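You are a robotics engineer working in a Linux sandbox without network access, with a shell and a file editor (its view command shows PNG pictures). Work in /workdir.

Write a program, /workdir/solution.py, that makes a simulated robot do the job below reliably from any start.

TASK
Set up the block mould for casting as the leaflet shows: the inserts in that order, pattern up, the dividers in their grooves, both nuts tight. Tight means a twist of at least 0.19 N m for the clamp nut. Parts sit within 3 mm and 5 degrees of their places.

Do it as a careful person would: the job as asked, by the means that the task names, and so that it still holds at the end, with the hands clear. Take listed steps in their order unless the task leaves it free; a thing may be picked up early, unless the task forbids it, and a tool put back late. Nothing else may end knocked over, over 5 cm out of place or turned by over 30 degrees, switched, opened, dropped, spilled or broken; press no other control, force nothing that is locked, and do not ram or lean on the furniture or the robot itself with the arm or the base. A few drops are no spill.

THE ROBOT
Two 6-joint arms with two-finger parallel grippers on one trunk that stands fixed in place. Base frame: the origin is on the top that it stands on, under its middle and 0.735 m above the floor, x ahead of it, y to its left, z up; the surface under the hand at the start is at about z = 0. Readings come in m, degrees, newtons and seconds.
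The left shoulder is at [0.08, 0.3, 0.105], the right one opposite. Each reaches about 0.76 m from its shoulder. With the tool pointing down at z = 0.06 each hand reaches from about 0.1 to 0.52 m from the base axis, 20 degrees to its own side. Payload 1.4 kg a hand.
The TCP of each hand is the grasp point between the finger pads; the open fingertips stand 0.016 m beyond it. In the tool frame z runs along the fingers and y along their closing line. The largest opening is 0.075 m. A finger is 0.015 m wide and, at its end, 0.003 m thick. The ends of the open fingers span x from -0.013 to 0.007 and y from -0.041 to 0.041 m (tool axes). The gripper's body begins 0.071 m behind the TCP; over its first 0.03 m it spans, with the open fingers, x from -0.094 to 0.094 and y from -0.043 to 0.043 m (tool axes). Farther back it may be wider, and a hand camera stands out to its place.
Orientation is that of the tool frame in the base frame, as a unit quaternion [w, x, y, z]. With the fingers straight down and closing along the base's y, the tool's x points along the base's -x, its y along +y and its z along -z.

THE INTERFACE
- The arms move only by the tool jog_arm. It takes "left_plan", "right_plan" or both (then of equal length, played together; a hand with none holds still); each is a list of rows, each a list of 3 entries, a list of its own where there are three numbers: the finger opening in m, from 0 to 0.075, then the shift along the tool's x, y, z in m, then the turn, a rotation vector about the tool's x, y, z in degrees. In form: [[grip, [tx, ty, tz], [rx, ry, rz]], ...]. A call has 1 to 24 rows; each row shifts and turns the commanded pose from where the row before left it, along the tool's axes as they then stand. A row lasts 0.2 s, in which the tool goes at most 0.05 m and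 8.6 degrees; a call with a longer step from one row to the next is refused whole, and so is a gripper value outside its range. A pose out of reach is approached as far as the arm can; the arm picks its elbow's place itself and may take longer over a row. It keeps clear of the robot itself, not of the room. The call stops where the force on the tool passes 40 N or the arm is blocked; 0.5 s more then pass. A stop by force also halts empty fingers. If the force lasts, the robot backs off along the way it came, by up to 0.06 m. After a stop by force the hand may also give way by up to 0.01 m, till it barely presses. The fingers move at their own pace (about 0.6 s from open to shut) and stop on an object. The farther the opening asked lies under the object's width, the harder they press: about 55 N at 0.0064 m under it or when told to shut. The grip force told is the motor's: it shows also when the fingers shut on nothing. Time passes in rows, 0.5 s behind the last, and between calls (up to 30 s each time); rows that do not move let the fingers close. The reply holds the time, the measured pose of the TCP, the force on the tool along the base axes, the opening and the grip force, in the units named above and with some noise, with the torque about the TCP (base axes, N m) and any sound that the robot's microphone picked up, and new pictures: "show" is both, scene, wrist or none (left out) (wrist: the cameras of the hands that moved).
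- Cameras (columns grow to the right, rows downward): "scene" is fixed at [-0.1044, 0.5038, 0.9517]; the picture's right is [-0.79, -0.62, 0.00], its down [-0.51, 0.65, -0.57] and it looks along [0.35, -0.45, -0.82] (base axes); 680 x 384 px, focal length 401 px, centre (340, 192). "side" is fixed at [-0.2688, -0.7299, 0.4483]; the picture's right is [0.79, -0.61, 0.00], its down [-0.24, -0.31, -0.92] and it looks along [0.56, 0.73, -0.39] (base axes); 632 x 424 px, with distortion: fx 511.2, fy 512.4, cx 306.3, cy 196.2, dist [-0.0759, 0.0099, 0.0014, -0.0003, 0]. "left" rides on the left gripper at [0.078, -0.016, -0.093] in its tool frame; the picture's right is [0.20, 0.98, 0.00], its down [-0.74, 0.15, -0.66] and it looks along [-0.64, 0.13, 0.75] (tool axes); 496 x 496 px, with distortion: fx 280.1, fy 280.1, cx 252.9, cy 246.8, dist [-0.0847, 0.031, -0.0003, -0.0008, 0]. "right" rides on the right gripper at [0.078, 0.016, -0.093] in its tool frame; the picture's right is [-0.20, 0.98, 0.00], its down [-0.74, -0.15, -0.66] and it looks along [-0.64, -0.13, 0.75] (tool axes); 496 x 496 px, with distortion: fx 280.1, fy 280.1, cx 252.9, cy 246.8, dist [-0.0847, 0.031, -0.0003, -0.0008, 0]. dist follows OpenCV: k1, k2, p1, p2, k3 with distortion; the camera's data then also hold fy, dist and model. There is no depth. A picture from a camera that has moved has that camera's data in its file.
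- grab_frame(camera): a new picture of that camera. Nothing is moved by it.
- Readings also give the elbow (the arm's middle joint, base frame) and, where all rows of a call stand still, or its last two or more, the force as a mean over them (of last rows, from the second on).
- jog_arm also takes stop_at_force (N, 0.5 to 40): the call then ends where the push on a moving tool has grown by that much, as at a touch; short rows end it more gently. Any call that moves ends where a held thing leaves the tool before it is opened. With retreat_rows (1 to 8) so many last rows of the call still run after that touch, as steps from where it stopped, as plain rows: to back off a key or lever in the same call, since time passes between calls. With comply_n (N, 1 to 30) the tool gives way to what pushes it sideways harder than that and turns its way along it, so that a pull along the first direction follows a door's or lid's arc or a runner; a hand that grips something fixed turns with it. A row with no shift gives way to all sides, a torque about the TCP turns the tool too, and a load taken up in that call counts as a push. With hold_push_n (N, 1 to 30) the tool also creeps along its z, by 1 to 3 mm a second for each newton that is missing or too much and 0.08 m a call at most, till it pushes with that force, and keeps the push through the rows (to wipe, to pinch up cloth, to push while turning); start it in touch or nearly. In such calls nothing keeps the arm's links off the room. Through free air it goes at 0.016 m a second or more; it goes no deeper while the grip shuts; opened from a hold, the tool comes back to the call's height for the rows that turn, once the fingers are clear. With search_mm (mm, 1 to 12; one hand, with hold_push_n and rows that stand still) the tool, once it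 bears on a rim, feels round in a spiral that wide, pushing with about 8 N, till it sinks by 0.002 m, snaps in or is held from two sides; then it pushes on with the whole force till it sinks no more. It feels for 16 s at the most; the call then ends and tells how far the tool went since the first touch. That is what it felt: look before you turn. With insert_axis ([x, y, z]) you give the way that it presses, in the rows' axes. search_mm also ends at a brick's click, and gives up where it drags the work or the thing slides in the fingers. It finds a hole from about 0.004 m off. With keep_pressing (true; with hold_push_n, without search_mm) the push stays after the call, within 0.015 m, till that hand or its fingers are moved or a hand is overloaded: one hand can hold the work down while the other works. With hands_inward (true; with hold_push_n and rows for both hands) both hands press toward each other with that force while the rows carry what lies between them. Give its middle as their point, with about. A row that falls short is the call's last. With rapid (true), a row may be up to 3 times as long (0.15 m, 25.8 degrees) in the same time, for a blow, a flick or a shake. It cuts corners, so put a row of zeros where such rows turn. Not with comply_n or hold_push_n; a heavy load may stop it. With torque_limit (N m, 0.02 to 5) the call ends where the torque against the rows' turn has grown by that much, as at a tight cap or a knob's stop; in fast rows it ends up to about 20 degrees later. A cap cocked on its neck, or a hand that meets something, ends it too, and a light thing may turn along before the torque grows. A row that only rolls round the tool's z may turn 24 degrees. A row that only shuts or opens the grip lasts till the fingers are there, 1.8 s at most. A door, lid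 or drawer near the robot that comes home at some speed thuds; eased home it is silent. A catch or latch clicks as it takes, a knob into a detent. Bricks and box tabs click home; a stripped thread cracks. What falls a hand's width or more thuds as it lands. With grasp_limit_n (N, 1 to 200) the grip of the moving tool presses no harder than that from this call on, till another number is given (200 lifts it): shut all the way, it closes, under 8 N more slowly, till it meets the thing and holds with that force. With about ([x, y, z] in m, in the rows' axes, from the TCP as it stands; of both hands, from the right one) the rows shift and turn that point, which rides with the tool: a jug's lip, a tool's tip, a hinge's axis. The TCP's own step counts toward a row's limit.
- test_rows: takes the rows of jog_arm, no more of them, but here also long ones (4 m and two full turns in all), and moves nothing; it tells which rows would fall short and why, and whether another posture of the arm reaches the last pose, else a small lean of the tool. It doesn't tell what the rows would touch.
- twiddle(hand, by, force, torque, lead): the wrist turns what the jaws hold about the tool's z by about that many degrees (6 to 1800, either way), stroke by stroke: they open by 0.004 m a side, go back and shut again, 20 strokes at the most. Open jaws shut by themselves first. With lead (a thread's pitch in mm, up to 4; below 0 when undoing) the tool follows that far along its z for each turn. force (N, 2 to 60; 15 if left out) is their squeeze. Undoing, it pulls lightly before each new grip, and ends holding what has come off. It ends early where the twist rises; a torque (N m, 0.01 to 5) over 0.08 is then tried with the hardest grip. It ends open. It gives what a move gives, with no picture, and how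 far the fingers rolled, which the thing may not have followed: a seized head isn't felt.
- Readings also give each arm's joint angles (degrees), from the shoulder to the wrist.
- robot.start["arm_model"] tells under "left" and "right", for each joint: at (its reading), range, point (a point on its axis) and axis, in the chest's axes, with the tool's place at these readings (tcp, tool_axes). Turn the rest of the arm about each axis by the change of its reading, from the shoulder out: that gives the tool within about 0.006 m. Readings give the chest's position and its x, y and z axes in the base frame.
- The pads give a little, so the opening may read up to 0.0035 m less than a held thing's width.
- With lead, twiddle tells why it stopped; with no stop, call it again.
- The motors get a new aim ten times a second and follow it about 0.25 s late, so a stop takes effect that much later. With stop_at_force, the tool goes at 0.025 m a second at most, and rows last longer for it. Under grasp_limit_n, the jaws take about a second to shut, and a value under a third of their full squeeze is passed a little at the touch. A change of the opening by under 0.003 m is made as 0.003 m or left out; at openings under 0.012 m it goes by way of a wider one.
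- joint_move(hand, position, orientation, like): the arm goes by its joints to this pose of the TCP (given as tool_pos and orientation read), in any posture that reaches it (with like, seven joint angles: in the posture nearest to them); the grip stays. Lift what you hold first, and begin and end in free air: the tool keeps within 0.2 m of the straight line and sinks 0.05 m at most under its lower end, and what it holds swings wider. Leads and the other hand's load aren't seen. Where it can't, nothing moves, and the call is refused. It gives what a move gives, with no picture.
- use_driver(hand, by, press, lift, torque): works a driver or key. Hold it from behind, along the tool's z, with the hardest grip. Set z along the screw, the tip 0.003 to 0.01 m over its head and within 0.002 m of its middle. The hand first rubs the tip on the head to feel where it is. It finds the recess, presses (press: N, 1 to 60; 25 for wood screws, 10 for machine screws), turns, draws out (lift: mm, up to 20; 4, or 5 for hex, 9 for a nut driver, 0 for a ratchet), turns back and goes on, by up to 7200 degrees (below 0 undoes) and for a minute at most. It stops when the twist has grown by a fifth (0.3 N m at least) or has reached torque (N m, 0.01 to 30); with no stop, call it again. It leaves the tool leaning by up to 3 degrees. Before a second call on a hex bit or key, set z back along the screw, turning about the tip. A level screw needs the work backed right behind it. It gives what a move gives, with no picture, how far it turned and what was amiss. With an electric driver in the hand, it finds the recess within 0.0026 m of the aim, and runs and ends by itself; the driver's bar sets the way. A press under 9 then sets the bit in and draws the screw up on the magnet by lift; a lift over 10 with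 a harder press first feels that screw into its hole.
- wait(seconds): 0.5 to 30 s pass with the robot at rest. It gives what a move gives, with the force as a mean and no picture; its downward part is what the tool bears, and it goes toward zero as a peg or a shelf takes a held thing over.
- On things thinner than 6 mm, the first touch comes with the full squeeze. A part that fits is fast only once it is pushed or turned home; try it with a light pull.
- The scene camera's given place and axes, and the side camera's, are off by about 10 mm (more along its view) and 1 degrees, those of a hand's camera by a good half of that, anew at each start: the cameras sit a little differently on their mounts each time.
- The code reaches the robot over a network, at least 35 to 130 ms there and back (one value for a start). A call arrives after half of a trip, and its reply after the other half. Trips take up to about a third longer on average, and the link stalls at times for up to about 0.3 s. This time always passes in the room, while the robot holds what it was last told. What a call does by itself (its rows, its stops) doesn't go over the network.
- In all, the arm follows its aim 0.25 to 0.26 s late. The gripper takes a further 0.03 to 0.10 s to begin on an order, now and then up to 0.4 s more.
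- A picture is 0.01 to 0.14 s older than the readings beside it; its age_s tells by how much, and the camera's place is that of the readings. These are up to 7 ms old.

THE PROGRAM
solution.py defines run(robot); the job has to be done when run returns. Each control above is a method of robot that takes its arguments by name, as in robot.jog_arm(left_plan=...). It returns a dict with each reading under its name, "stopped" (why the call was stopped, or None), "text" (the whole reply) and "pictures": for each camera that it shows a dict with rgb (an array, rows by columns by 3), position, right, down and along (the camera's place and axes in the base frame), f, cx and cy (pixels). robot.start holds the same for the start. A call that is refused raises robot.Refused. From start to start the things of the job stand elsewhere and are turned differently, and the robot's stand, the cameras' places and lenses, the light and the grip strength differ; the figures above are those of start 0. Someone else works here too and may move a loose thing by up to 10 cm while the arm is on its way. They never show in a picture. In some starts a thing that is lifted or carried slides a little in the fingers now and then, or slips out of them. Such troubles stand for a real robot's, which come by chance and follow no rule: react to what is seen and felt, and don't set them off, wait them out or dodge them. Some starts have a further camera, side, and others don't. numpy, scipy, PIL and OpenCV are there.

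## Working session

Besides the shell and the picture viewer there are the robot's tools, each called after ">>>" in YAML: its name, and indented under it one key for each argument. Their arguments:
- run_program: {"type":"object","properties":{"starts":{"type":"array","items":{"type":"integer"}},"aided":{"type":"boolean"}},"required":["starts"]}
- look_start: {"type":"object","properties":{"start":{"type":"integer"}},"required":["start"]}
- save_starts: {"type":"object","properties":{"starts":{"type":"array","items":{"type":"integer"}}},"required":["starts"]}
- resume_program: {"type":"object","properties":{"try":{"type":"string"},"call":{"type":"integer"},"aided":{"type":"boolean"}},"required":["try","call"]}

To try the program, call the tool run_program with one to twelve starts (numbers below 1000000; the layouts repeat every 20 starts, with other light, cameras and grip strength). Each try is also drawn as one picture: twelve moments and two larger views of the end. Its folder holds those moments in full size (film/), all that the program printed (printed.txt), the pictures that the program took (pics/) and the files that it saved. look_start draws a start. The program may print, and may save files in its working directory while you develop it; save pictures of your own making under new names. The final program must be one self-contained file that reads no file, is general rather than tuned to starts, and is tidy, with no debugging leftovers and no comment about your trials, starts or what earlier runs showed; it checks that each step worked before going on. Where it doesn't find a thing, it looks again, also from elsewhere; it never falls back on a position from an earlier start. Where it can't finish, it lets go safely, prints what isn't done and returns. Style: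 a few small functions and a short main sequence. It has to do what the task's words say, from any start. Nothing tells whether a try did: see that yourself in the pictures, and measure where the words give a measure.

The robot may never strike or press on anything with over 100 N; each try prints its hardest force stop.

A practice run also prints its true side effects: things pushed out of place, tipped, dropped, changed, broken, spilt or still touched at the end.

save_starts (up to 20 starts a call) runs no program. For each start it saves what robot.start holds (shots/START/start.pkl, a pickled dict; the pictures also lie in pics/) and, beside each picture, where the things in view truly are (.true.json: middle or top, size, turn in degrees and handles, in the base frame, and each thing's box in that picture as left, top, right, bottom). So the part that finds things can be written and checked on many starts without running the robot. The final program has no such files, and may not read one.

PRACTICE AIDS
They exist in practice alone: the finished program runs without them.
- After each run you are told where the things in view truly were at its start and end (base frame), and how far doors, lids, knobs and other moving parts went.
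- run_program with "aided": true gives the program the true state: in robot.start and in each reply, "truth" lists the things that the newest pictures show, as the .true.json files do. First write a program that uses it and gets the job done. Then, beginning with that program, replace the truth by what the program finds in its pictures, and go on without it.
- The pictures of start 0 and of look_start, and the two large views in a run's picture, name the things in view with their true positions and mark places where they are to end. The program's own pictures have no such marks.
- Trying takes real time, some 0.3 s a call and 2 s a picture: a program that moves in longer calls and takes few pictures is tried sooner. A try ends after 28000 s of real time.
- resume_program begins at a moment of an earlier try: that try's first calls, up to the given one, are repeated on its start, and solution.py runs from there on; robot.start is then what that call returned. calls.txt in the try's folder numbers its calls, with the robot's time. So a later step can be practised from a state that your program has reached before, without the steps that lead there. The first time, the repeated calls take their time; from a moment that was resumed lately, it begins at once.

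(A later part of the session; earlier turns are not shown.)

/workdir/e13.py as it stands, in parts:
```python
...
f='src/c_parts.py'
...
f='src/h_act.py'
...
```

>>> run_program:
  starts: [162,168,182,188,166,174,175,161,180,187]

```text
start 162: the program ran to its end; ended at 1882 s after 1207 calls; force stops 0; side effects: none; picture: runs/037_start162/film.png
truly, at the start (base frame, m): flower insert middle [0.163, 0.191, 0.01], turned -86.0 degrees; pyramid insert middle [0.227, 0.343, 0.019], turned -43.0 degrees; ring insert middle [0.216, 0.429, 0.018], turned -146.0 degrees; grooved rail middle [0.405, 0.275, 0.029], turned -104.0 degrees; clamp bar middle [0.43, -0.29, 0.021], turned -91.0 degrees; grooved rail middle [0.561, 0.309, 0.029], turned -101.0 degrees; clamp bar middle [0.49, -0.29, 0.021], turned -89.0 degrees; divider middle [0.31, -0.205, 0.029], turned -90.0 degrees; divider middle [0.31, -0.25, 0.029], turned -90.0 degrees; divider middle [0.31, -0.295, 0.029], turned -90.0 degrees; divider middle [0.31, -0.34, 0.029], turned -90.0 degrees; clamp nut middle [0.222, -0.371, 0.017], turned -88.0 degrees; clamp nut middle [0.342, -0.4, 0.017], turned -90.0 degrees; mould base middle [0.38, 0.01, 0.045], turned -90.0 degrees; block mould work board middle [0.4, 0.01, 0.011], turned -90.0 degrees; leaflet middle [0.705, 0.01, 0.133], turned -90.0 degrees
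truly, at the end (base frame, m): flower insert middle [0.381, 0.067, 0.027], turned -180.0 degrees; pyramid insert middle [0.38, 0.01, 0.027], turned 0.0 degrees; ring insert middle [0.381, -0.045, 0.027], turned 180.0 degrees; grooved rail middle [0.417, 0.01, 0.042], turned 90.0 degrees; clamp bar middle [0.418, 0.01, 0.066], turned -90.0 degrees; grooved rail middle [0.344, 0.011, 0.042], turned -90.0 degrees; clamp bar middle [0.342, 0.011, 0.066], turned 90.0 degrees; divider middle [0.38, 0.095, 0.042], turned -90.0 degrees; divider middle [0.381, 0.039, 0.042], turned -90.0 degrees; divider middle [0.38, -0.074, 0.042], turned -90.0 degrees; divider middle [0.379, -0.017, 0.042], turned -90.0 degrees; clamp nut middle [0.342, 0.01, 0.078], turned -52.0 degrees; clamp nut middle [0.418, 0.01, 0.078], turned -98.0 degrees
Another attempt at the pyramid insert: the pyramid insert is not where it was.
Another attempt at the ring insert: the ring insert does not go in.
Another attempt at the rail: the way is not clear.
Another attempt at the divider: the way is not clear.
The mould is set up.

start 168: the program ran to its end; ended at 1513 s after 1018 calls; force stops 0; side effects: none; picture: runs/037_start168/film.png
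truly, at the start (base frame, m): flower insert middle [0.277, 0.255, 0.019], turned -13.0 degrees; pyramid insert middle [0.197, 0.481, 0.019], turned 20.0 degrees; ring insert middle [0.207, 0.036, 0.019], turned -93.0 degrees; grooved rail middle [0.352, 0.355, 0.029], turned -89.0 degrees; clamp bar middle [0.38, -0.24, 0.021], turned -91.0 degrees; grooved rail middle [0.448, 0.345, 0.029], turned -79.0 degrees; clamp bar middle [0.44, -0.24, 0.021], turned -89.0 degrees; divider middle [0.26, -0.155, 0.029], turned -90.0 degrees; divider middle [0.26, -0.2, 0.029], turned -90.0 degrees; divider middle [0.26, -0.245, 0.029], turned -90.0 degrees; divider middle [0.26, -0.29, 0.029], turned -90.0 degrees; clamp nut middle [0.146, -0.357, 0.013], turned -99.0 degrees; clamp nut middle [0.39, -0.4, 0.01], turned -10.0 degrees; mould base middle [0.33, 0.06, 0.045], turned -90.0 degrees; block mould work board middle [0.35, 0.06, 0.011], turned -90.0 degrees; leaflet middle [0.656, 0.045, 0.133], turned -90.0 degrees
truly, at the end (base frame, m): flower insert middle [0.332, 0.116, 0.027], turned 180.0 degrees; pyramid insert middle [0.332, 0.06, 0.027], turned 0.0 degrees; ring insert middle [0.331, 0.004, 0.027], turned -90.0 degrees; grooved rail middle [0.368, 0.059, 0.042], turned 90.0 degrees; clamp bar middle [0.369, 0.059, 0.066], turned -90.0 degrees; grooved rail middle [0.295, 0.06, 0.042], turned -90.0 degrees; clamp bar middle [0.294, 0.06, 0.066], turned -90.0 degrees; divider middle [0.333, 0.144, 0.042], turned -90.0 degrees; divider middle [0.331, 0.088, 0.042], turned -90.0 degrees; divider middle [0.331, 0.032, 0.042], turned -90.0 degrees; divider middle [0.33, -0.025, 0.042], turned -90.0 degrees; clamp nut middle [0.293, 0.06, 0.078], turned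 25.0 degrees; clamp nut middle [0.369, 0.06, 0.078], turned 72.0 degrees
Another attempt at the nut: the fingers met something.
Another attempt at the nut: the fingers met something.
The mould is set up.

start 182: the program ran to its end; ended at 1848 s after 1155 calls; force stops 0; side effects: none; picture: runs/037_start182/film.png
truly, at the start (base frame, m): flower insert middle [0.163, 0.191, 0.01], turned -86.0 degrees; pyramid insert middle [0.227, 0.343, 0.019], turned -43.0 degrees; ring insert middle [0.216, 0.429, 0.018], turned -146.0 degrees; grooved rail middle [0.405, 0.275, 0.029], turned -104.0 degrees; clamp bar middle [0.43, -0.29, 0.021], turned -91.0 degrees; grooved rail middle [0.561, 0.309, 0.029], turned -101.0 degrees; clamp bar middle [0.49, -0.29, 0.021], turned -89.0 degrees; divider middle [0.31, -0.205, 0.029], turned -90.0 degrees; divider middle [0.31, -0.25, 0.029], turned -90.0 degrees; divider middle [0.31, -0.295, 0.029], turned -90.0 degrees; divider middle [0.31, -0.34, 0.029], turned -90.0 degrees; clamp nut middle [0.222, -0.371, 0.017], turned -88.0 degrees; clamp nut middle [0.342, -0.4, 0.017], turned -90.0 degrees; mould base middle [0.38, 0.01, 0.045], turned -90.0 degrees; block mould work board middle [0.4, 0.01, 0.011], turned -90.0 degrees; leaflet middle [0.705, 0.01, 0.133], turned -90.0 degrees
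truly, at the end (base frame, m): flower insert middle [0.381, 0.067, 0.027], turned -180.0 degrees; pyramid insert middle [0.38, 0.01, 0.027], turned -91.0 degrees; ring insert middle [0.38, -0.045, 0.027], turned 180.0 degrees; grooved rail middle [0.417, 0.011, 0.042], turned 90.0 degrees; clamp bar middle [0.418, 0.01, 0.066], turned -90.0 degrees; grooved rail middle [0.343, 0.011, 0.042], turned -90.0 degrees; clamp bar middle [0.342, 0.011, 0.066], turned -91.0 degrees; divider middle [0.381, 0.095, 0.042], turned -90.0 degrees; divider middle [0.381, 0.039, 0.042], turned -90.0 degrees; divider middle [0.38, -0.017, 0.042], turned -90.0 degrees; divider middle [0.378, -0.073, 0.042], turned -90.0 degrees; clamp nut middle [0.342, 0.011, 0.078], turned -48.0 degrees; clamp nut middle [0.418, 0.01, 0.078], turned -84.0 degrees
Another attempt at the ring insert: the ring insert does not go in.
Another attempt at the clamp bar: the way is not clear.
The mould is set up.

start 188: the program ran to its end; ended at 1448 s after 1080 calls; force stops 0; side effects: none; picture: runs/037_start188/film.png
truly, at the start (base frame, m): flower insert middle [0.277, 0.255, 0.019], turned -13.0 degrees; pyramid insert middle [0.197, 0.481, 0.019], turned 20.0 degrees; ring insert middle [0.207, 0.036, 0.019], turned -93.0 degrees; grooved rail middle [0.352, 0.355, 0.029], turned -89.0 degrees; clamp bar middle [0.38, -0.24, 0.021], turned -91.0 degrees; grooved rail middle [0.448, 0.345, 0.029], turned -79.0 degrees; clamp bar middle [0.44, -0.24, 0.021], turned -89.0 degrees; divider middle [0.26, -0.155, 0.029], turned -90.0 degrees; divider middle [0.26, -0.2, 0.029], turned -90.0 degrees; divider middle [0.26, -0.245, 0.029], turned -90.0 degrees; divider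 middle [0.26, -0.29, 0.029], turned -90.0 degrees; clamp nut middle [0.146, -0.357, 0.013], turned -99.0 degrees; clamp nut middle [0.39, -0.4, 0.01], turned -10.0 degrees; mould base middle [0.33, 0.06, 0.045], turned -90.0 degrees; block mould work board middle [0.35, 0.06, 0.011], turned -90.0 degrees; leaflet middle [0.656, 0.045, 0.133], turned -90.0 degrees
truly, at the end (base frame, m): flower insert middle [0.331, 0.117, 0.027], turned 179.0 degrees; pyramid insert middle [0.331, 0.06, 0.027], turned 0.0 degrees; ring insert middle [0.33, 0.004, 0.027], turned -90.0 degrees; grooved rail middle [0.367, 0.06, 0.042], turned 90.0 degrees; clamp bar middle [0.369, 0.06, 0.066], turned -90.0 degrees; grooved rail middle [0.294, 0.06, 0.042], turned -90.0 degrees; clamp bar middle [0.293, 0.06, 0.066], turned -90.0 degrees; divider middle [0.33, 0.144, 0.042], turned -90.0 degrees; divider middle [0.331, 0.088, 0.042], turned -90.0 degrees; divider middle [0.329, -0.024, 0.042], turned -90.0 degrees; divider middle [0.33, 0.032, 0.042], turned -90.0 degrees; clamp nut middle [0.292, 0.061, 0.078], turned 126.0 degrees; clamp nut middle [0.368, 0.06, 0.078], turned 70.0 degrees
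Another attempt at the nut: the way is not clear.
The mould is set up.

start 166: the program ran to its end; ended at 1432 s after 862 calls; force stops 0; side effects: none; picture: runs/037_start166/film.png
truly, at the start (base frame, m): flower insert middle [0.263, 0.05, 0.019], turned 117.0 degrees; pyramid insert middle [0.127, 0.111, 0.01], turned -106.0 degrees; ring insert middle [0.217, 0.312, 0.018], turned 162.0 degrees; grooved rail middle [0.558, 0.231, 0.029], turned -95.0 degrees; clamp bar middle [0.43, -0.39, 0.021], turned -91.0 degrees; grooved rail middle [0.488, 0.155, 0.029], turned 88.0 degrees; clamp bar middle [0.49, -0.39, 0.021], turned -89.0 degrees; divider middle [0.31, -0.305, 0.029], turned -90.0 degrees; divider middle [0.31, -0.35, 0.029], turned -90.0 degrees; divider middle [0.31, -0.395, 0.029], turned -90.0 degrees; divider middle [0.31, -0.44, 0.029], turned -90.0 degrees; clamp nut middle [0.306, -0.257, 0.017], turned 5.0 degrees; clamp nut middle [0.367, -0.339, 0.017], turned -97.0 degrees; block mould work board middle [0.4, -0.09, 0.011], turned -90.0 degrees; mould base middle [0.38, -0.09, 0.045], turned -90.0 degrees; leaflet middle [0.698, -0.129, 0.133], turned -89.0 degrees
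truly, at the end (base frame, m): flower insert middle [0.38, -0.035, 0.027], turned 90.0 degrees; pyramid insert middle [0.379, -0.091, 0.027], turned 90.0 degrees; ring insert middle [0.379, -0.147, 0.027], turned 0.0 degrees; grooved rail middle [0.343, -0.091, 0.042], turned -90.0 degrees; clamp bar middle [0.342, -0.091, 0.066], turned -90.0 degrees; grooved rail middle [0.416, -0.091, 0.042], turned 90.0 degrees; clamp bar middle [0.418, -0.091, 0.066], turned 90.0 degrees; divider middle [0.38, -0.174, 0.042], turned -90.0 degrees; divider middle [0.379, -0.119, 0.042], turned -90.0 degrees; divider middle [0.38, -0.007, 0.042], turned -90.0 degrees; divider middle [0.379, -0.063, 0.042], turned -90.0 degrees; clamp nut middle [0.341, -0.09, 0.078], turned 130.0 degrees; clamp nut middle [0.417, -0.09, 0.078], turned -122.0 degrees
Another attempt at the pyramid insert: the pyramid insert is not where it was.
The mould is set up.

start 174: the program ran to its end; ended at 1327 s after 1024 calls; force stops 0; side effects: none; picture: runs/037_start174/film.png
truly, at the start (base frame, m): flower insert middle [0.176, 0.491, 0.019], turned -179.0 degrees; pyramid insert middle [0.15, 0.338, 0.014], turned 93.0 degrees; ring insert middle [0.203, 0.051, 0.019], turned 122.0 degrees; grooved rail middle [0.316, 0.39, 0.029], turned 39.0 degrees; clamp bar middle [0.38, -0.24, 0.021], turned -91.0 degrees; grooved rail middle [0.497, 0.377, 0.029], turned 91.0 degrees; clamp bar middle [0.44, -0.24, 0.021], turned -89.0 degrees; divider middle [0.26, -0.155, 0.029], turned -90.0 degrees; divider middle [0.26, -0.2, 0.029], turned -90.0 degrees; divider middle [0.26, -0.245, 0.029], turned -90.0 degrees; divider middle [0.26, -0.29, 0.029], turned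 -90.0 degrees; clamp nut middle [0.201, -0.379, 0.017], turned 77.0 degrees; clamp nut middle [0.294, -0.399, 0.012], turned -42.0 degrees; mould base middle [0.33, 0.06, 0.045], turned -90.0 degrees; block mould work board middle [0.35, 0.06, 0.011], turned -90.0 degrees; leaflet middle [0.657, 0.094, 0.133], turned -90.0 degrees
truly, at the end (base frame, m): flower insert middle [0.331, 0.116, 0.027], turned 0.0 degrees; pyramid insert middle [0.331, 0.06, 0.027], turned -180.0 degrees; ring insert middle [0.331, 0.004, 0.027], turned 90.0 degrees; grooved rail middle [0.294, 0.06, 0.042], turned -90.0 degrees; clamp bar middle [0.369, 0.06, 0.066], turned -90.0 degrees; grooved rail middle [0.367, 0.06, 0.042], turned 90.0 degrees; clamp bar middle [0.293, 0.06, 0.066], turned -90.0 degrees; divider middle [0.331, 0.144, 0.042], turned -90.0 degrees; divider middle [0.332, 0.088, 0.042], turned -90.0 degrees; divider middle [0.329, -0.024, 0.042], turned -90.0 degrees; divider middle [0.33, 0.032, 0.042], turned -91.0 degrees; clamp nut middle [0.293, 0.06, 0.078], turned 171.0 degrees; clamp nut middle [0.369, 0.06, 0.078], turned 28.0 degrees
The mould is set up.

start 175: the program ran to its end; ended at 1408 s after 818 calls; force stops 0; side effects: none; picture: runs/037_start175/film.png
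truly, at the start (base frame, m): flower insert middle [0.327, 0.254, 0.019], turned 32.0 degrees; pyramid insert middle [0.226, 0.339, 0.019], turned 80.0 degrees; ring insert middle [0.245, -0.106, 0.019], turned -124.0 degrees; grooved rail middle [0.402, 0.255, 0.029], turned -89.0 degrees; clamp bar middle [0.43, -0.34, 0.021], turned -91.0 degrees; grooved rail middle [0.514, 0.199, 0.029], turned 130.0 degrees; clamp bar middle [0.49, -0.34, 0.021], turned -89.0 degrees; divider middle [0.31, -0.255, 0.029], turned -90.0 degrees; divider middle [0.31, -0.3, 0.029], turned -90.0 degrees; divider middle [0.31, -0.345, 0.029], turned -90.0 degrees; divider middle [0.31, -0.39, 0.029], turned -90.0 degrees; clamp nut middle [0.223, -0.513, 0.013], turned 6.0 degrees; clamp nut middle [0.447, -0.486, 0.017], turned -76.0 degrees; block mould work board middle [0.4, -0.04, 0.011], turned -90.0 degrees; mould base middle [0.38, -0.04, 0.045], turned -90.0 degrees; leaflet middle [0.707, -0.075, 0.133], turned -90.0 degrees
truly, at the end (base frame, m): flower insert middle [0.38, 0.016, 0.027], turned 0.0 degrees; pyramid insert middle [0.379, -0.04, 0.027], turned 0.0 degrees; ring insert middle [0.379, -0.096, 0.027], turned 180.0 degrees; grooved rail middle [0.343, -0.04, 0.042], turned -90.0 degrees; clamp bar middle [0.341, -0.041, 0.066], turned -90.0 degrees; grooved rail middle [0.416, -0.04, 0.042], turned 90.0 degrees; clamp bar middle [0.416, -0.04, 0.066], turned 90.0 degrees; divider middle [0.379, -0.068, 0.042], turned -90.0 degrees; divider middle [0.379, -0.124, 0.042], turned -91.0 degrees; divider middle [0.379, -0.012, 0.042], turned -90.0 degrees; divider middle [0.38, 0.044, 0.042], turned -90.0 degrees; clamp nut middle [0.341, -0.04, 0.078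], turned 68.0 degrees; clamp nut middle [0.417, -0.04, 0.078], turned -39.0 degrees
The mould is set up.

start 161: the program ran to its end; ended at 1795 s after 1014 calls; force stops 0; side effects: none; picture: runs/037_start161/film.png
truly, at the start (base frame, m): flower insert middle [0.246, 0.635, 0.019], turned -19.0 degrees; pyramid insert middle [0.142, 0.534, 0.01], turned -73.0 degrees; ring insert middle [0.264, 0.25, 0.019], turned 15.0 degrees; grooved rail middle [0.544, 0.554, 0.029], turned -98.0 degrees; clamp bar middle [0.43, -0.09, 0.021], turned -91.0 degrees; grooved rail middle [0.385, 0.502, 0.029], turned 86.0 degrees; clamp bar middle [0.49, -0.09, 0.021], turned -89.0 degrees; divider middle [0.31, -0.005, 0.029], turned -90.0 degrees; divider middle [0.31, -0.05, 0.029], turned -90.0 degrees; divider middle [0.31, -0.095, 0.029], turned -90.0 degrees; divider middle [0.31, -0.14, 0.029], turned -90.0 degrees; clamp nut middle [0.242, -0.176, 0.017], turned -152.0 degrees; clamp nut middle [0.342, -0.238, 0.017], turned 124.0 degrees; mould base middle [0.38, 0.21, 0.045], turned -90.0 degrees; block mould work board middle [0.4, 0.21, 0.011], turned -90.0 degrees; leaflet middle [0.701, 0.168, 0.133], turned -87.0 degrees
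truly, at the end (base frame, m): flower insert middle [0.379, 0.267, 0.027], turned 180.0 degrees; pyramid insert middle [0.38, 0.21, 0.027], turned 180.0 degrees; ring insert middle [0.379, 0.154, 0.027], turned 0.0 degrees; grooved rail middle [0.416, 0.21, 0.042], turned 90.0 degrees; clamp bar middle [0.341, 0.211, 0.066], turned -90.0 degrees; grooved rail middle [0.343, 0.21, 0.042], turned -90.0 degrees; clamp bar middle [0.417, 0.211, 0.066], turned -90.0 degrees; divider middle [0.38, 0.294, 0.042], turned -90.0 degrees; divider middle [0.38, 0.238, 0.042], turned -90.0 degrees; divider middle [0.379, 0.182, 0.042], turned -90.0 degrees; divider middle [0.38, 0.125, 0.042], turned -90.0 degrees; clamp nut middle [0.417, 0.21, 0.078], turned 82.0 degrees; clamp nut middle [0.341, 0.21, 0.078], turned 88.0 degrees; mould base middle [0.379, 0.21, 0.045], turned -90.0 degrees; block mould work board middle [0.4, 0.21, 0.011], turned -90.0 degrees
Another attempt at the rail: the rail does not go in.
Another attempt at the clamp bar: the clamp bar is not in the fingers.
Another attempt at the nut: a pose is out of reach.
The mould is set up.

start 180: the program ran to its end; ended at 1686 s after 1046 calls; force stops 0; side effects: none; picture: runs/037_start180/film.png
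truly, at the start (base frame, m): flower insert middle [0.171, 0.205, 0.019], turned -82.0 degrees; pyramid insert middle [0.162, 0.373, 0.017], turned 146.0 degrees; ring insert middle [0.15, -0.075, 0.014], turned 90.0 degrees; grooved rail middle [0.341, 0.423, 0.029], turned -85.0 degrees; clamp bar middle [0.38, -0.29, 0.021], turned -91.0 degrees; grooved rail middle [0.506, 0.352, 0.029], turned 165.0 degrees; clamp bar middle [0.44, -0.29, 0.021], turned -89.0 degrees; divider middle [0.26, -0.205, 0.029], turned -90.0 degrees; divider middle [0.26, -0.25, 0.029], turned -90.0 degrees; divider middle [0.26, -0.295, 0.029], turned -90.0 degrees; divider middle [0.26, -0.34, 0.029], turned -90.0 degrees; clamp nut middle [0.16, -0.415, 0.01], turned 81.0 degrees; clamp nut middle [0.355, -0.449, 0.011], turned -164.0 degrees; mould base middle [0.33, 0.01, 0.045], turned -90.0 degrees; block mould work board middle [0.35, 0.01, 0.011], turned -90.0 degrees; leaflet middle [0.653, -0.005, 0.133], turned -90.0 degrees
truly, at the end (base frame, m): flower insert middle [0.331, 0.066, 0.027], turned -91.0 degrees; pyramid insert middle [0.331, 0.011, 0.027], turned -1.0 degrees; ring insert middle [0.331, -0.045, 0.027], turned 180.0 degrees; grooved rail middle [0.294, 0.011, 0.042], turned -90.0 degrees; clamp bar middle [0.369, 0.01, 0.066], turned -90.0 degrees; grooved rail middle [0.367, 0.011, 0.042], turned 90.0 degrees; clamp bar middle [0.293, 0.011, 0.066], turned -90.0 degrees; divider middle [0.33, 0.095, 0.042], turned -90.0 degrees; divider middle [0.329, -0.072, 0.042], turned -90.0 degrees; divider middle [0.33, 0.039, 0.042], turned -90.0 degrees; divider middle [0.329, -0.017, 0.042], turned -90.0 degrees; clamp nut middle [0.293, 0.011, 0.078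], turned -34.0 degrees; clamp nut middle [0.369, 0.01, 0.078], turned -24.0 degrees
Another attempt at the ring insert: the way is not clear.
Another attempt at the nut: the fingers met something.
Another attempt at the nut: the fingers met something.
The mould is set up.

start 187: the program ran to its end; ended at 1361 s after 824 calls; force stops 0; side effects: none; picture: runs/037_start187/film.png
truly, at the start (base frame, m): flower insert middle [0.228, 0.5, 0.019], turned 36.0 degrees; pyramid insert middle [0.167, 0.325, 0.018], turned 155.0 degrees; ring insert middle [0.199, 0.125, 0.019], turned 173.0 degrees; grooved rail middle [0.333, 0.451, 0.029], turned -104.0 degrees; clamp bar middle [0.38, -0.14, 0.021], turned -91.0 degrees; grooved rail middle [0.498, 0.492, 0.029], turned 90.0 degrees; clamp bar middle [0.44, -0.14, 0.021], turned -89.0 degrees; divider middle [0.26, -0.055, 0.029], turned -90.0 degrees; divider middle [0.26, -0.1, 0.029], turned -90.0 degrees; divider middle [0.26, -0.145, 0.029], turned -90.0 degrees; divider middle [0.26, -0.19, 0.029], turned -90.0 degrees; clamp nut middle [0.092, 0.04, 0.008], turned -4.0 degrees; clamp nut middle [0.399, -0.302, 0.011], turned 177.0 degrees; mould base middle [0.33, 0.16, 0.045], turned -90.0 degrees; block mould work board middle [0.35, 0.16, 0.011], turned -90.0 degrees; leaflet middle [0.648, 0.065, 0.133], turned -89.0 degrees
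truly, at the end (base frame, m): flower insert middle [0.33, 0.216, 0.027], turned -180.0 degrees; pyramid insert middle [0.33, 0.16, 0.027], turned -180.0 degrees; ring insert middle [0.33, 0.104, 0.027], turned 90.0 degrees; grooved rail middle [0.366, 0.159, 0.042], turned 90.0 degrees; clamp bar middle [0.368, 0.16, 0.066], turned -90.0 degrees; grooved rail middle [0.293, 0.159, 0.042], turned -90.0 degrees; clamp bar middle [0.291, 0.159, 0.066], turned -90.0 degrees; divider middle [0.33, 0.244, 0.042], turned -90.0 degrees; divider middle [0.33, 0.188, 0.042], turned -90.0 degrees; divider middle [0.329, 0.131, 0.042], turned -90.0 degrees; divider middle [0.33, 0.076, 0.042], turned -90.0 degrees; clamp nut middle [0.368, 0.16, 0.078], turned 69.0 degrees; clamp nut middle [0.292, 0.16, 0.078], turned -97.0 degrees; mould base middle [0.33, 0.16, 0.045], turned -90.0 degrees; block mould work board middle [0.35, 0.16, 0.011], turned -90.0 degrees
The mould is set up.
```

```bash
cd /workdir; cmp solution.py bak/final_037.py && echo same; cat > montage37.py <<'E'
import glob, cv2, numpy as np
ims=[]
for s in [162,168,182,188,166,174,175,161,180,187]:
    fs=sorted(glob.glob(f'runs/037_start{s}/pics/*.png'), key=lambda f:int(f.split('/')[-1].split('_')[0]))
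    fs=[f for f in fs if 'left' in f or 'right' in f]
    im=cv2.resize(cv2.imread(fs[-1]),(400,400)); cv2.putText(im,str(s),(5,25),0,0.8,(0,0,255),2); ims.append(im)
cv2.imwrite('end37.png', np.vstack([np.hstack(ims[:5]),np.hstack(ims[5:])]))
E
python3 montage37.py; ls runs/037_start161/film; for s in 162 168 182 188 166 174 175 161 180 187; do tail -3 runs/037_start$s/printed.txt | tail -1; done
```

```text
same
00_0s.png
01_59s.png
02_115s.png
03_166s.png
04_266s.png
05_412s.png
06_634s.png
07_826s.png
08_1022s.png
09_1196s.png
10_1481s.png
11_1795s.png
The mould is set up.
The mould is set up.
The mould is set up.
The mould is set up.
The mould is set up.
The mould is set up.
The mould is set up.
The mould is set up.
The mould is set up.
The mould is set up.
```

View /workdir/end37.png

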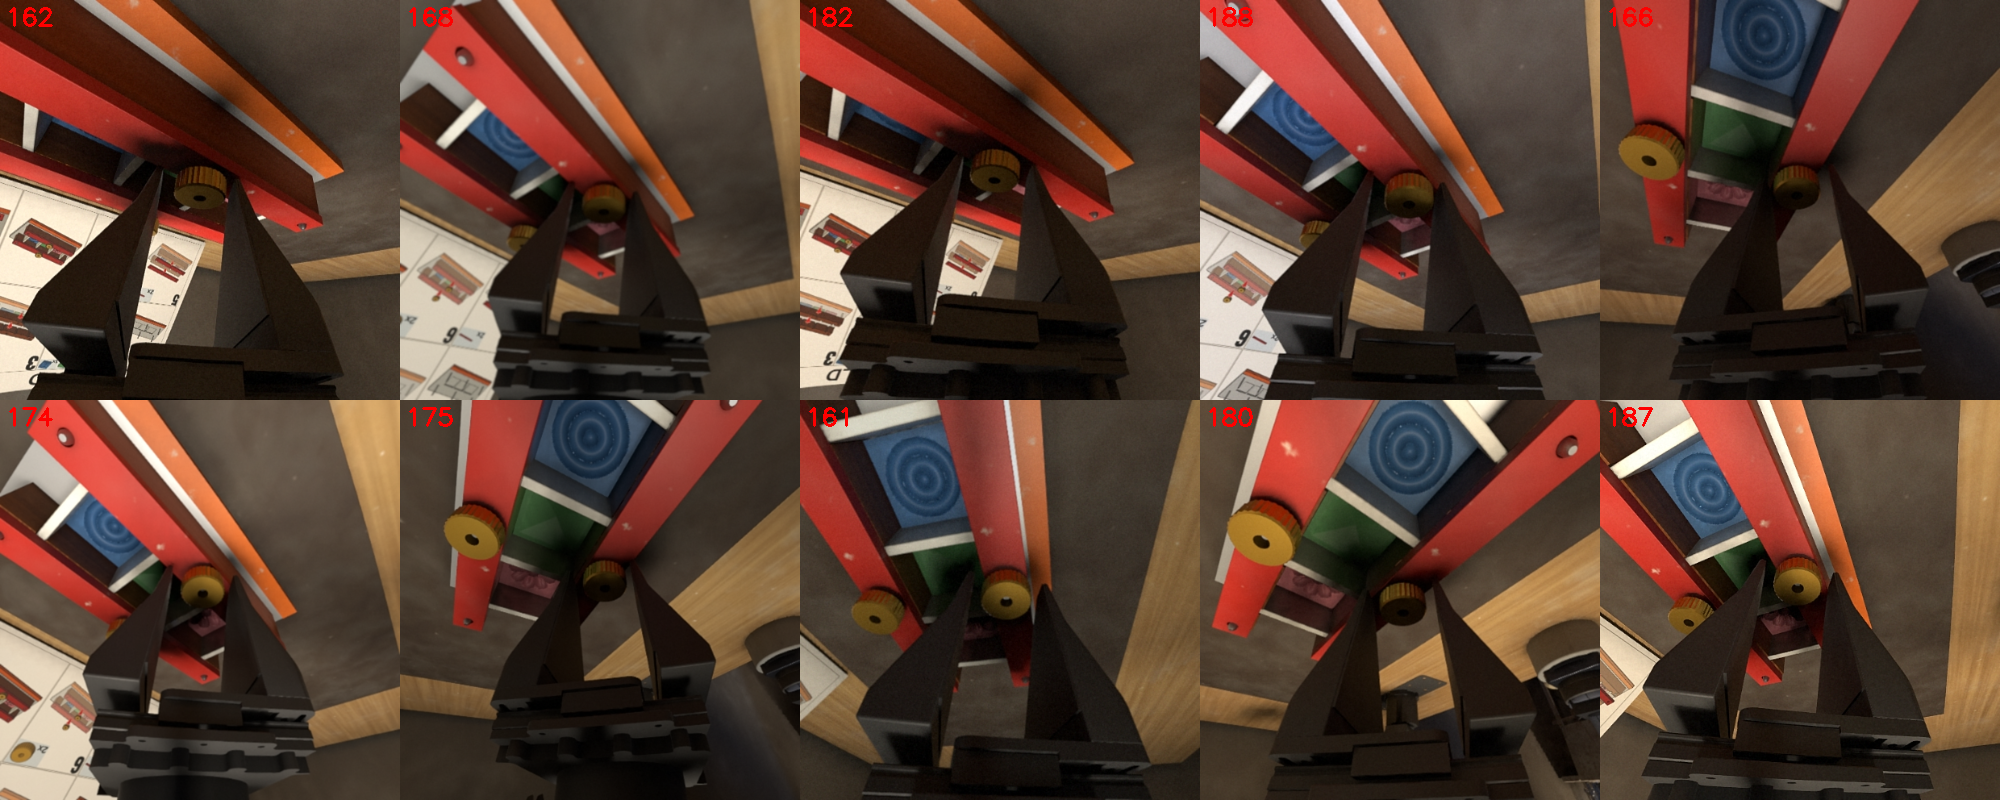

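View /workdir/runs/037_start161/film.png

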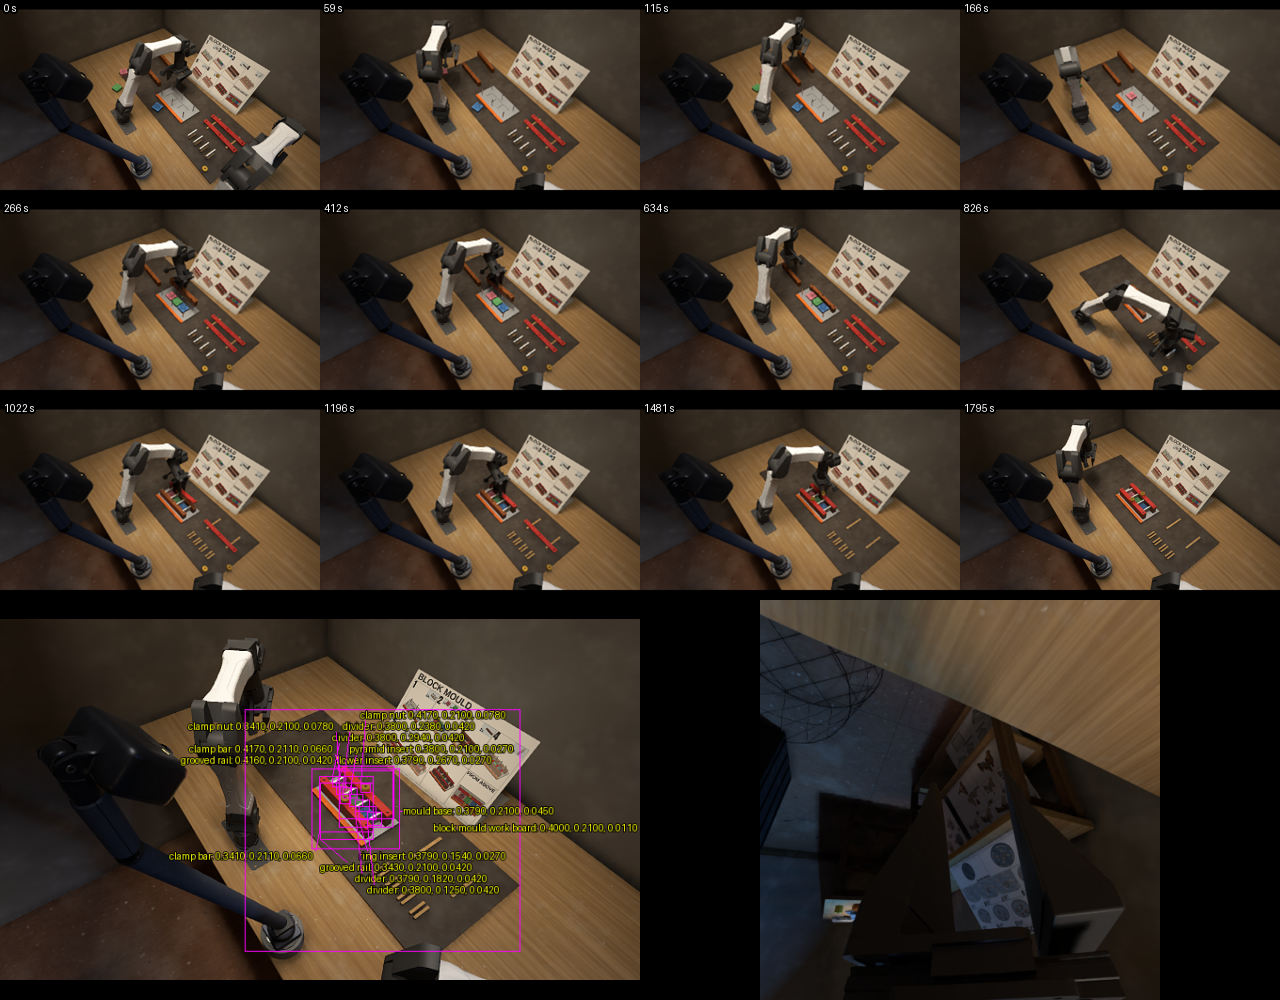

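```bash
cd /workdir && cat > montage37b.py <<'E'
import glob, cv2, numpy as np
ims=[]
for s in [162,168,182,188,166,174,175,161,180,187]:
    fs=sorted(glob.glob(f'runs/037_start{s}/pics/*.png'), key=lambda f:int(f.split('/')[-1].split('_')[0]))
    fs=[f for f in fs if 'left' in f or 'right' in f]
    best=(0,None)
    for f in fs[len(fs)//5:]:
        im=cv2.imread(f); h=cv2.cvtColor(im,cv2.COLOR_BGR2HSV).astype(int); H,S,V=h[...,0],h[...,1],h[...,2]
        ok=(S>60)&(V>45)
        n=min((ok&(H>40)&(H<80)).sum(), (ok&(H>95)&(H<120)).sum(), (ok&(H>155)&(H<176)&(S<170)).sum())
        if n>best[0]: best=(n,f)
    im=cv2.resize(cv2.imread(best[1]),(400,400)); cv2.putText(im,f"{s} {best[1].split('/')[-1][:-4]}",(5,25),0,0.7,(0,0,255),2); ims.append(im)
cv2.imwrite('inserts37.png', np.vstack([np.hstack(ims[:5]),np.hstack(ims[5:])]))
E
python3 montage37b.py; ls runs/037_start162; tail -25 runs/037_start162/calls.txt | cut -c1-330; sed -n '/tightening a nut/,/^def run/p' solution.py; sed -n '/^def run/,$p' solution.py
```

```text
calls.txt
film
film.png
pics
printed.txt
solution.py
1183 1855.9 s joint_move
1184 1856.6 s jog_arm
1185 1857.6 s jog_arm
1186 1859.8 s jog_arm
1187 1859.9 s grab_frame
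1188 1861.2 s jog_arm
1189 1862.1 s jog_arm
1190 1863.1 s jog_arm
1191 1864.0 s jog_arm
1192 1865.0 s jog_arm
1193 1866.0 s jog_arm
1194 1866.9 s jog_arm
1195 1867.8 s jog_arm
1196 1868.8 s jog_arm
1197 1869.8 s jog_arm
1198 1870.7 s jog_arm
1199 1871.7 s jog_arm
1200 1872.6 s jog_arm
1201 1873.5 s jog_arm
1202 1874.5 s jog_arm
1203 1875.2 s jog_arm
1204 1876.0 s jog_arm
1205 1877.2 s jog_arm
1206 1878.2 s jog_arm
1207 1882.4 s jog_arm
# ---------------------------------------------------------------- tightening a nut

FIRM_TWIST, AMPLE_TWIST = 0.3, 0.48  # N m as read: the 0.19 that is asked for, the friction of the joints and a margin
NUT_OPENING = 38 * MM


def best_sweep(cell, nut, goal):
    """The arm and the longest row of hand poses, clockwise about the stud, that it reaches with room to spare."""
    sweeps, obstacles = [], cell.obstacles(nut)
    for arm, pitch in itertools.product(cell.arms, (0, 7, 14, 21, 28, 35)):
        yaws = yaw_of(goal[:2, 3] - arm.stand) + np.arange(88, -89, -8)
        hands = place_of(goal) @ grasps(yaws, [11.5], pitches=[pitch], point=PADS)[0]
        good = (strain(arm, hands, 25 * MM) < 1) & [gap(arm.body(NUT_OPENING), hand, obstacles) > MM for hand in hands]
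        runs, count = ndimage.label(good)
        sweeps += [((runs == run).sum() - pitch / 5, arm, hands[runs == run]) for run in range(1, count + 1)]
    if not sweeps:
        raise Trouble("the nut is out of reach")
    return max(sweeps, key=lambda sweep: sweep[0])[1:]


def grip_nut(cell, arm, nut, goal, hand, squeeze):
    """Shuts the fingers on a nut on its stud; returns how high the nut stands above its seat."""
    nut.pose, _ = measure(cell.look(arm), NUT, nut.pose, spread(0.3, 0.3, 0.5, 0.1, 0.1, 0.1), cell.hiders(nut))
    lift = shift(z=np.clip((inv(goal) @ nut.pose)[2, 3], 0, THREAD_BEGINS))
    nut.pose = lift @ goal
    if arm.miss(lift @ hand, TIPS) > 5 * MM:
        arm.glide(lift @ hand)
    arm.settle(lift @ hand, TIPS, 2.6 * MM, 2)
    arm.set_grip(0.0, grasp_limit_n=squeeze)
    if abs(arm.opening - NUT.size[0]) > 4.5 * MM:
        raise Trouble("the nut is not in the fingers")
    return lift


def wrench(arm, goal, sweep):
    """Turns the gripped nut in small steps till the twist is ample. Returns the twist that it kept up."""
    start, twists = arm.pose, []
    for angle in range(2, min(41, 8 * len(sweep) - 7), 2):
        arm.follow([arm.reach(goal @ turn("z", -angle) @ inv(goal) @ start) + arm.lag] * 2)
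        twists.append(arm.reply[arm.side + "_moment"][2])
        if twists[-1] > AMPLE_TWIST:
            break
    return min(sorted(twists)[-3:]) if twists[-1] <= AMPLE_TWIST else twists[-1]


def tighten(cell, nut, goal):
    """Runs a nut down its thread stroke by stroke, and pulls it tight. The fingers may slip before the twist is ample."""
    arm, sweep = best_sweep(cell, nut, goal)
    arm.grip, snug, twists = NUT_OPENING, False, []
    travel(cell, arm, arm.reach(shift(z=25 * MM) @ sweep[0]))
    for _ in range(14 + 500 // len(sweep)):
        lift = grip_nut(cell, arm, nut, goal, sweep[0], 200 if snug else 25)
        hands = lift @ sweep
        if snug:
            twists.append(wrench(arm, goal, sweep))
            snug = twists[-1] > FIRM_TWIST / 2
        elif lift[2, 3] > 3 * MM:
            snug = not arm.glide(*hands[2::2], step=30 * MM, torque_limit=0.2, rapid=True)
        else:
            snug = not arm.glide(*hands[1:], step=20 * MM, torque_limit=0.2)
        arm.relax()
        arm.set_grip(NUT_OPENING)
        if twists and twists[-1] > AMPLE_TWIST or len(twists) > 2 and min(twists[-3:]) > FIRM_TWIST:
            arm.rise(30 * MM)
            if lift[2, 3] < 3.5 * MM:
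                return
            raise Trouble("the nut jams above the bar")
        reached = norm(to_step(inv(arm.pose) @ hands)[:, 3:], axis=1).argmin()
        arm.glide(*hands[:reached + 1:2][::-1], step=30 * MM, rapid=True)
    raise Trouble("the nut did not come tight")


# ---------------------------------------------------------------- the job

STEPS = ([(kind, shift(0, y * MM, -4 * MM)) for kind, y in zip(INSERTS, POCKETS_Y)]
         + [(RAIL, turn("z", side) @ shift(POST_X * MM)) for side in (0, 180)]
         + [(DIVIDER, shift(0, y * MM)) for y in GROOVES_Y]
         + [(kind, shift(x * MM, 0, z * MM)) for kind, z in ((BAR, 40), (NUT, 48)) for x in (POST_X, -POST_X)])


def get_ready(cell):
    for arm in cell.arms:
        park(cell, arm)
    for arm in cell.arms:
        take_bearings(cell, arm)
        survey(cell, arm, KINDS, [arm.solve(around(arm, *stop)) for stop in SURVEY])
    for part in sorted(cell.parts, key=lambda part: part.middle[1]):
        if part in cell.parts and part.fit < SURE:
            arm = nearest_arm(cell, part.middle)
            survey(cell, arm, [part.kind], views_of(cell, arm, part.middle, [(0.23, (0, 30, -30, 60, -60))]))
    for kind in KINDS:
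        search(cell, kind)


def free_hand(cell):
    """After trouble: puts back what is still held, opens the fingers and lifts the hand."""
    arm, hold, cell.hold = cell.working, cell.hold, None
    with contextlib.suppress(Trouble):
        if hold and hold.firm:
            hold.put_back()
    with contextlib.suppress(Trouble):
        if arm:
            arm.command, arm.lag = None, np.zeros(6)
            arm.set_grip(min(arm.opening + 10 * MM, WIDE_OPEN))
            arm.follow([raised(arm, arm.joints, arm.body(arm.grip), 0.11)])


def bring(cell, part, move, goal):
    """One attempt to seat a part or, where no grasp allows that, to move it to a better place."""
    if move is None:
        raise Trouble("the %s cannot be reached" % part.kind.name)
    hold = pick(cell, move.arm, part, move.grasp)
    if hold and move.direct:
        seat(hold, goal, move.target)
        confirm(cell, move.arm, part, move.target)
    elif hold:
        hold.set_down(move.target)
        if part.kind is DIVIDER:
            cell.stands.append(part.pose)
        elif part.kind is NUT or tilt_of(move.target) > 10:
            find_again(cell, part)


def dropped_in(cell, part, goal):
    """Looks whether a part that was lost over its place has come to sit in it."""
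    middle = (goal @ part.kind.middle)[:3, 3]
    if norm((part.middle - middle)[:2]) < 15 * MM:
        arm = nearest_arm(cell, middle)
        for joints in views_of(cell, arm, middle, [(0.18, (0, 30, -30))]):
            with contextlib.suppress(Trouble):
                go_and_look(cell, arm, joints) and confirm(cell, arm, part, goal, least=0.55)
    return part.placed


def install(cell, kind, places):
    """Brings a part of a kind to the first of the places, and returns it."""
    for _ in range(15):
        if not cell.spare(kind):
            search(cell, kind)
        goals = cell.plate @ np.array(places)
        part, move = choose(cell, kind, goals)
        pose = part.pose
        cell.doubted.append((part.kind.name, part.middle))
        try:
            bring(cell, part, move, goals[0])
        except Trouble as trouble:
            print("Another attempt at the %s: %s." % (kind.name, trouble))
            cell.failures += [(move.arm.side, pose @ move.grasp)] if move else []
            free_hand(cell)
            find_mould_again(cell)
            if not (part.kind is kind and dropped_in(cell, part, goals[0])):
                find_again(cell, part)
        if part.placed:
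            return part
    raise Trouble("the %s could not be placed" % kind.name)


def fasten(cell, nut, place):
    """Tightens a nut, and puts it on again if it has come off its stud."""
    for _ in range(3):
        nut.placed = False
        try:
            tighten(cell, nut, cell.plate @ place)
            nut.placed = True
            return
        except Trouble as trouble:
            print("Another attempt at tightening: %s." % trouble)
            free_hand(cell)
        find_mould_again(cell)
        if not dropped_in(cell, nut, cell.plate @ place):
            find_again(cell, nut)
            nut = install(cell, NUT, [place])
    raise Trouble("the nut could not be tightened")


def work(cell, done):
    """Seats the parts in their order and tightens the nuts; what is finished joins the list."""
    for index, (kind, _) in enumerate(STEPS):
        done.append(install(cell, kind, [place for other, place in STEPS[index:] if other is kind]))
    for nut, (_, place) in zip(done[-2:], STEPS[-2:]):
        fasten(cell, nut, place)
        done.append(nut)


def run(robot):
        jobs = ["seating a " + kind.name for kind, _ in STEPS] + ["tightening a nut"] * 2
        print("Stopped: %s. Not done: %s." % (trouble, ", ".join(jobs[len(done):])))
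        free_hand(cell)
    with contextlib.suppress(Trouble):
        if cell.working:
            park(cell, cell.working)
def run(robot):
    cell, done = Cell(robot), []
    try:
        get_ready(cell)
        work(cell, done)
        print("The mould is set up.")
    except Exception as trouble:
        jobs = ["seating a " + kind.name for kind, _ in STEPS] + ["tightening a nut"] * 2
        print("Stopped: %s. Not done: %s." % (trouble, ", ".join(jobs[len(done):])))
        free_hand(cell)
    with contextlib.suppress(Trouble):
        if cell.working:
            park(cell, cell.working)
```

View /workdir/inserts37.png

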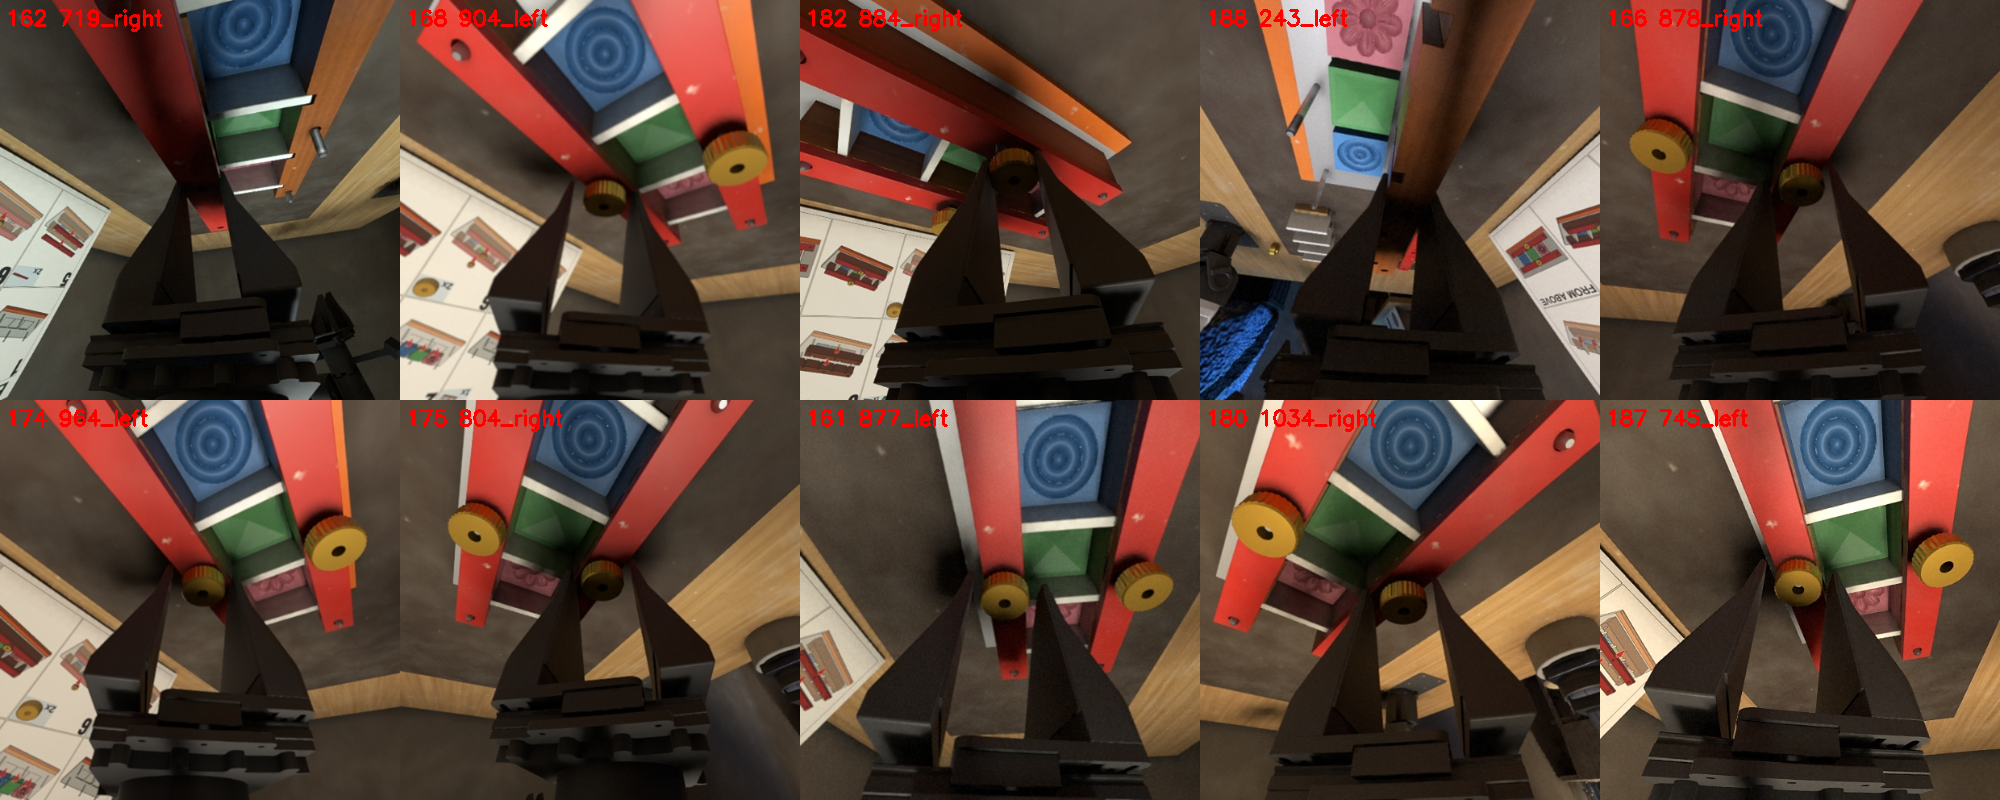

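```bash
cd /workdir && cat > montage37c.py <<'E'
import glob, cv2, numpy as np
ims=[]
for s in [162,182]:
    fs=sorted(glob.glob(f'runs/037_start{s}/pics/*.png'), key=lambda f:int(f.split('/')[-1].split('_')[0]))
    fs=[f for f in fs if ('left' in f or 'right' in f) and 200<int(f.split('/')[-1].split('_')[0])<620]
    sc=[]
    for f in fs:
        im=cv2.imread(f); h=cv2.cvtColor(im,cv2.COLOR_BGR2HSV).astype(int); H,S,V=h[...,0],h[...,1],h[...,2]
        ok=(S>60)&(V>45)
        sc.append((min((ok&(H>40)&(H<80)).sum(), 3*(ok&(H>95)&(H<120)).sum(), (ok&(H>155)&(H<179)&(S<170)).sum()),f))
    for n,f in sorted(sc)[::-1][:7:3]:
        im=cv2.imread(f); im=cv2.resize(im,(496,496)); cv2.putText(im,f"{s} {f.split('/')[-1][:-4]}",(5,25),0,0.7,(0,0,255),2); ims.append(im)
cv2.imwrite('inserts37c.png', np.vstack([np.hstack(ims[:3]),np.hstack(ims[3:])]))
E
python3 montage37c.py; grep -n "is not in the fingers" -B12 solution.py | sed -n 1,70p; awk '$2>930 && $2<1330 && $4!="jog_arm"' runs/037_start161/calls.txt | tr '\n' ';' | sed 's/grab_frame/g/g;s/joint_move/J/g' | cut -c1-2500
```

```text
1352-        self.part.pose = self.arm.pose @ self.in_hand
1353-        return self.part.pose
1354-
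1355-    def hand_for(self, poses):
1356-        return poses @ inv(self.in_hand)
1357-
1358-    @property
1359-    def firm(self):
1360-        return self.arm.grip == 0 and -4.5 * MM < self.arm.opening - self.width < 2 * MM
1361-
1362-    def check(self, moved=True):
1363-        if not self.firm:
1364:            raise Trouble("the %s is not in the fingers" % self.part.kind.name)
--
1635-
1636-
1637-def grip_nut(cell, arm, nut, goal, hand, squeeze):
1638-    """Shuts the fingers on a nut on its stud; returns how high the nut stands above its seat."""
1639-    nut.pose, _ = measure(cell.look(arm), NUT, nut.pose, spread(0.3, 0.3, 0.5, 0.1, 0.1, 0.1), cell.hiders(nut))
1640-    lift = shift(z=np.clip((inv(goal) @ nut.pose)[2, 3], 0, THREAD_BEGINS))
1641-    nut.pose = lift @ goal
1642-    if arm.miss(lift @ hand, TIPS) > 5 * MM:
1643-        arm.glide(lift @ hand)
1644-    arm.settle(lift @ hand, TIPS, 2.6 * MM, 2)
1645-    arm.set_grip(0.0, grasp_limit_n=squeeze)
1646-    if abs(arm.opening - NUT.size[0]) > 4.5 * MM:
1647:        raise Trouble("the nut is not in the fingers")
525 934.4 s g;528 939.3 s g;531 945.8 s g;540 965.8 s g;544 971.7 s g;547 980.3 s g;550 988.9 s g;552 993.7 s g;560 1010.3 s g;561 1011.2 s g;564 1016.8 s g;566 1021.6 s g;574 1037.0 s g;575 1037.8 s g;577 1039.3 s g;579 1043.9 s g;582 1052.6 s g;592 1074.1 s g;593 1074.8 s g;597 1084.2 s g;600 1092.9 s g;604 1102.4 s g;613 1119.9 s g;614 1120.5 s g;617 1129.2 s g;619 1130.7 s g;621 1135.5 s g;631 1157.1 s g;632 1157.8 s g;636 1167.2 s g;639 1176.0 s g;641 1177.7 s g;656 1206.1 s g;660 1212.7 s g;662 1215.5 s g;669 1231.5 s J;673 1236.9 s g;675 1240.0 s g;677 1242.9 s g;679 1245.8 s g;683 1249.2 s g;687 1254.7 s g;690 1263.3 s g;699 1277.9 s g;701 1283.7 s g;702 1287.3 s J;706 1293.7 s g;708 1297.5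 s J;710 1299.8 s g;712 1306.3 s J;715 1314.1 s g;718 1322.9 s g;722 1326.9 s g;
```

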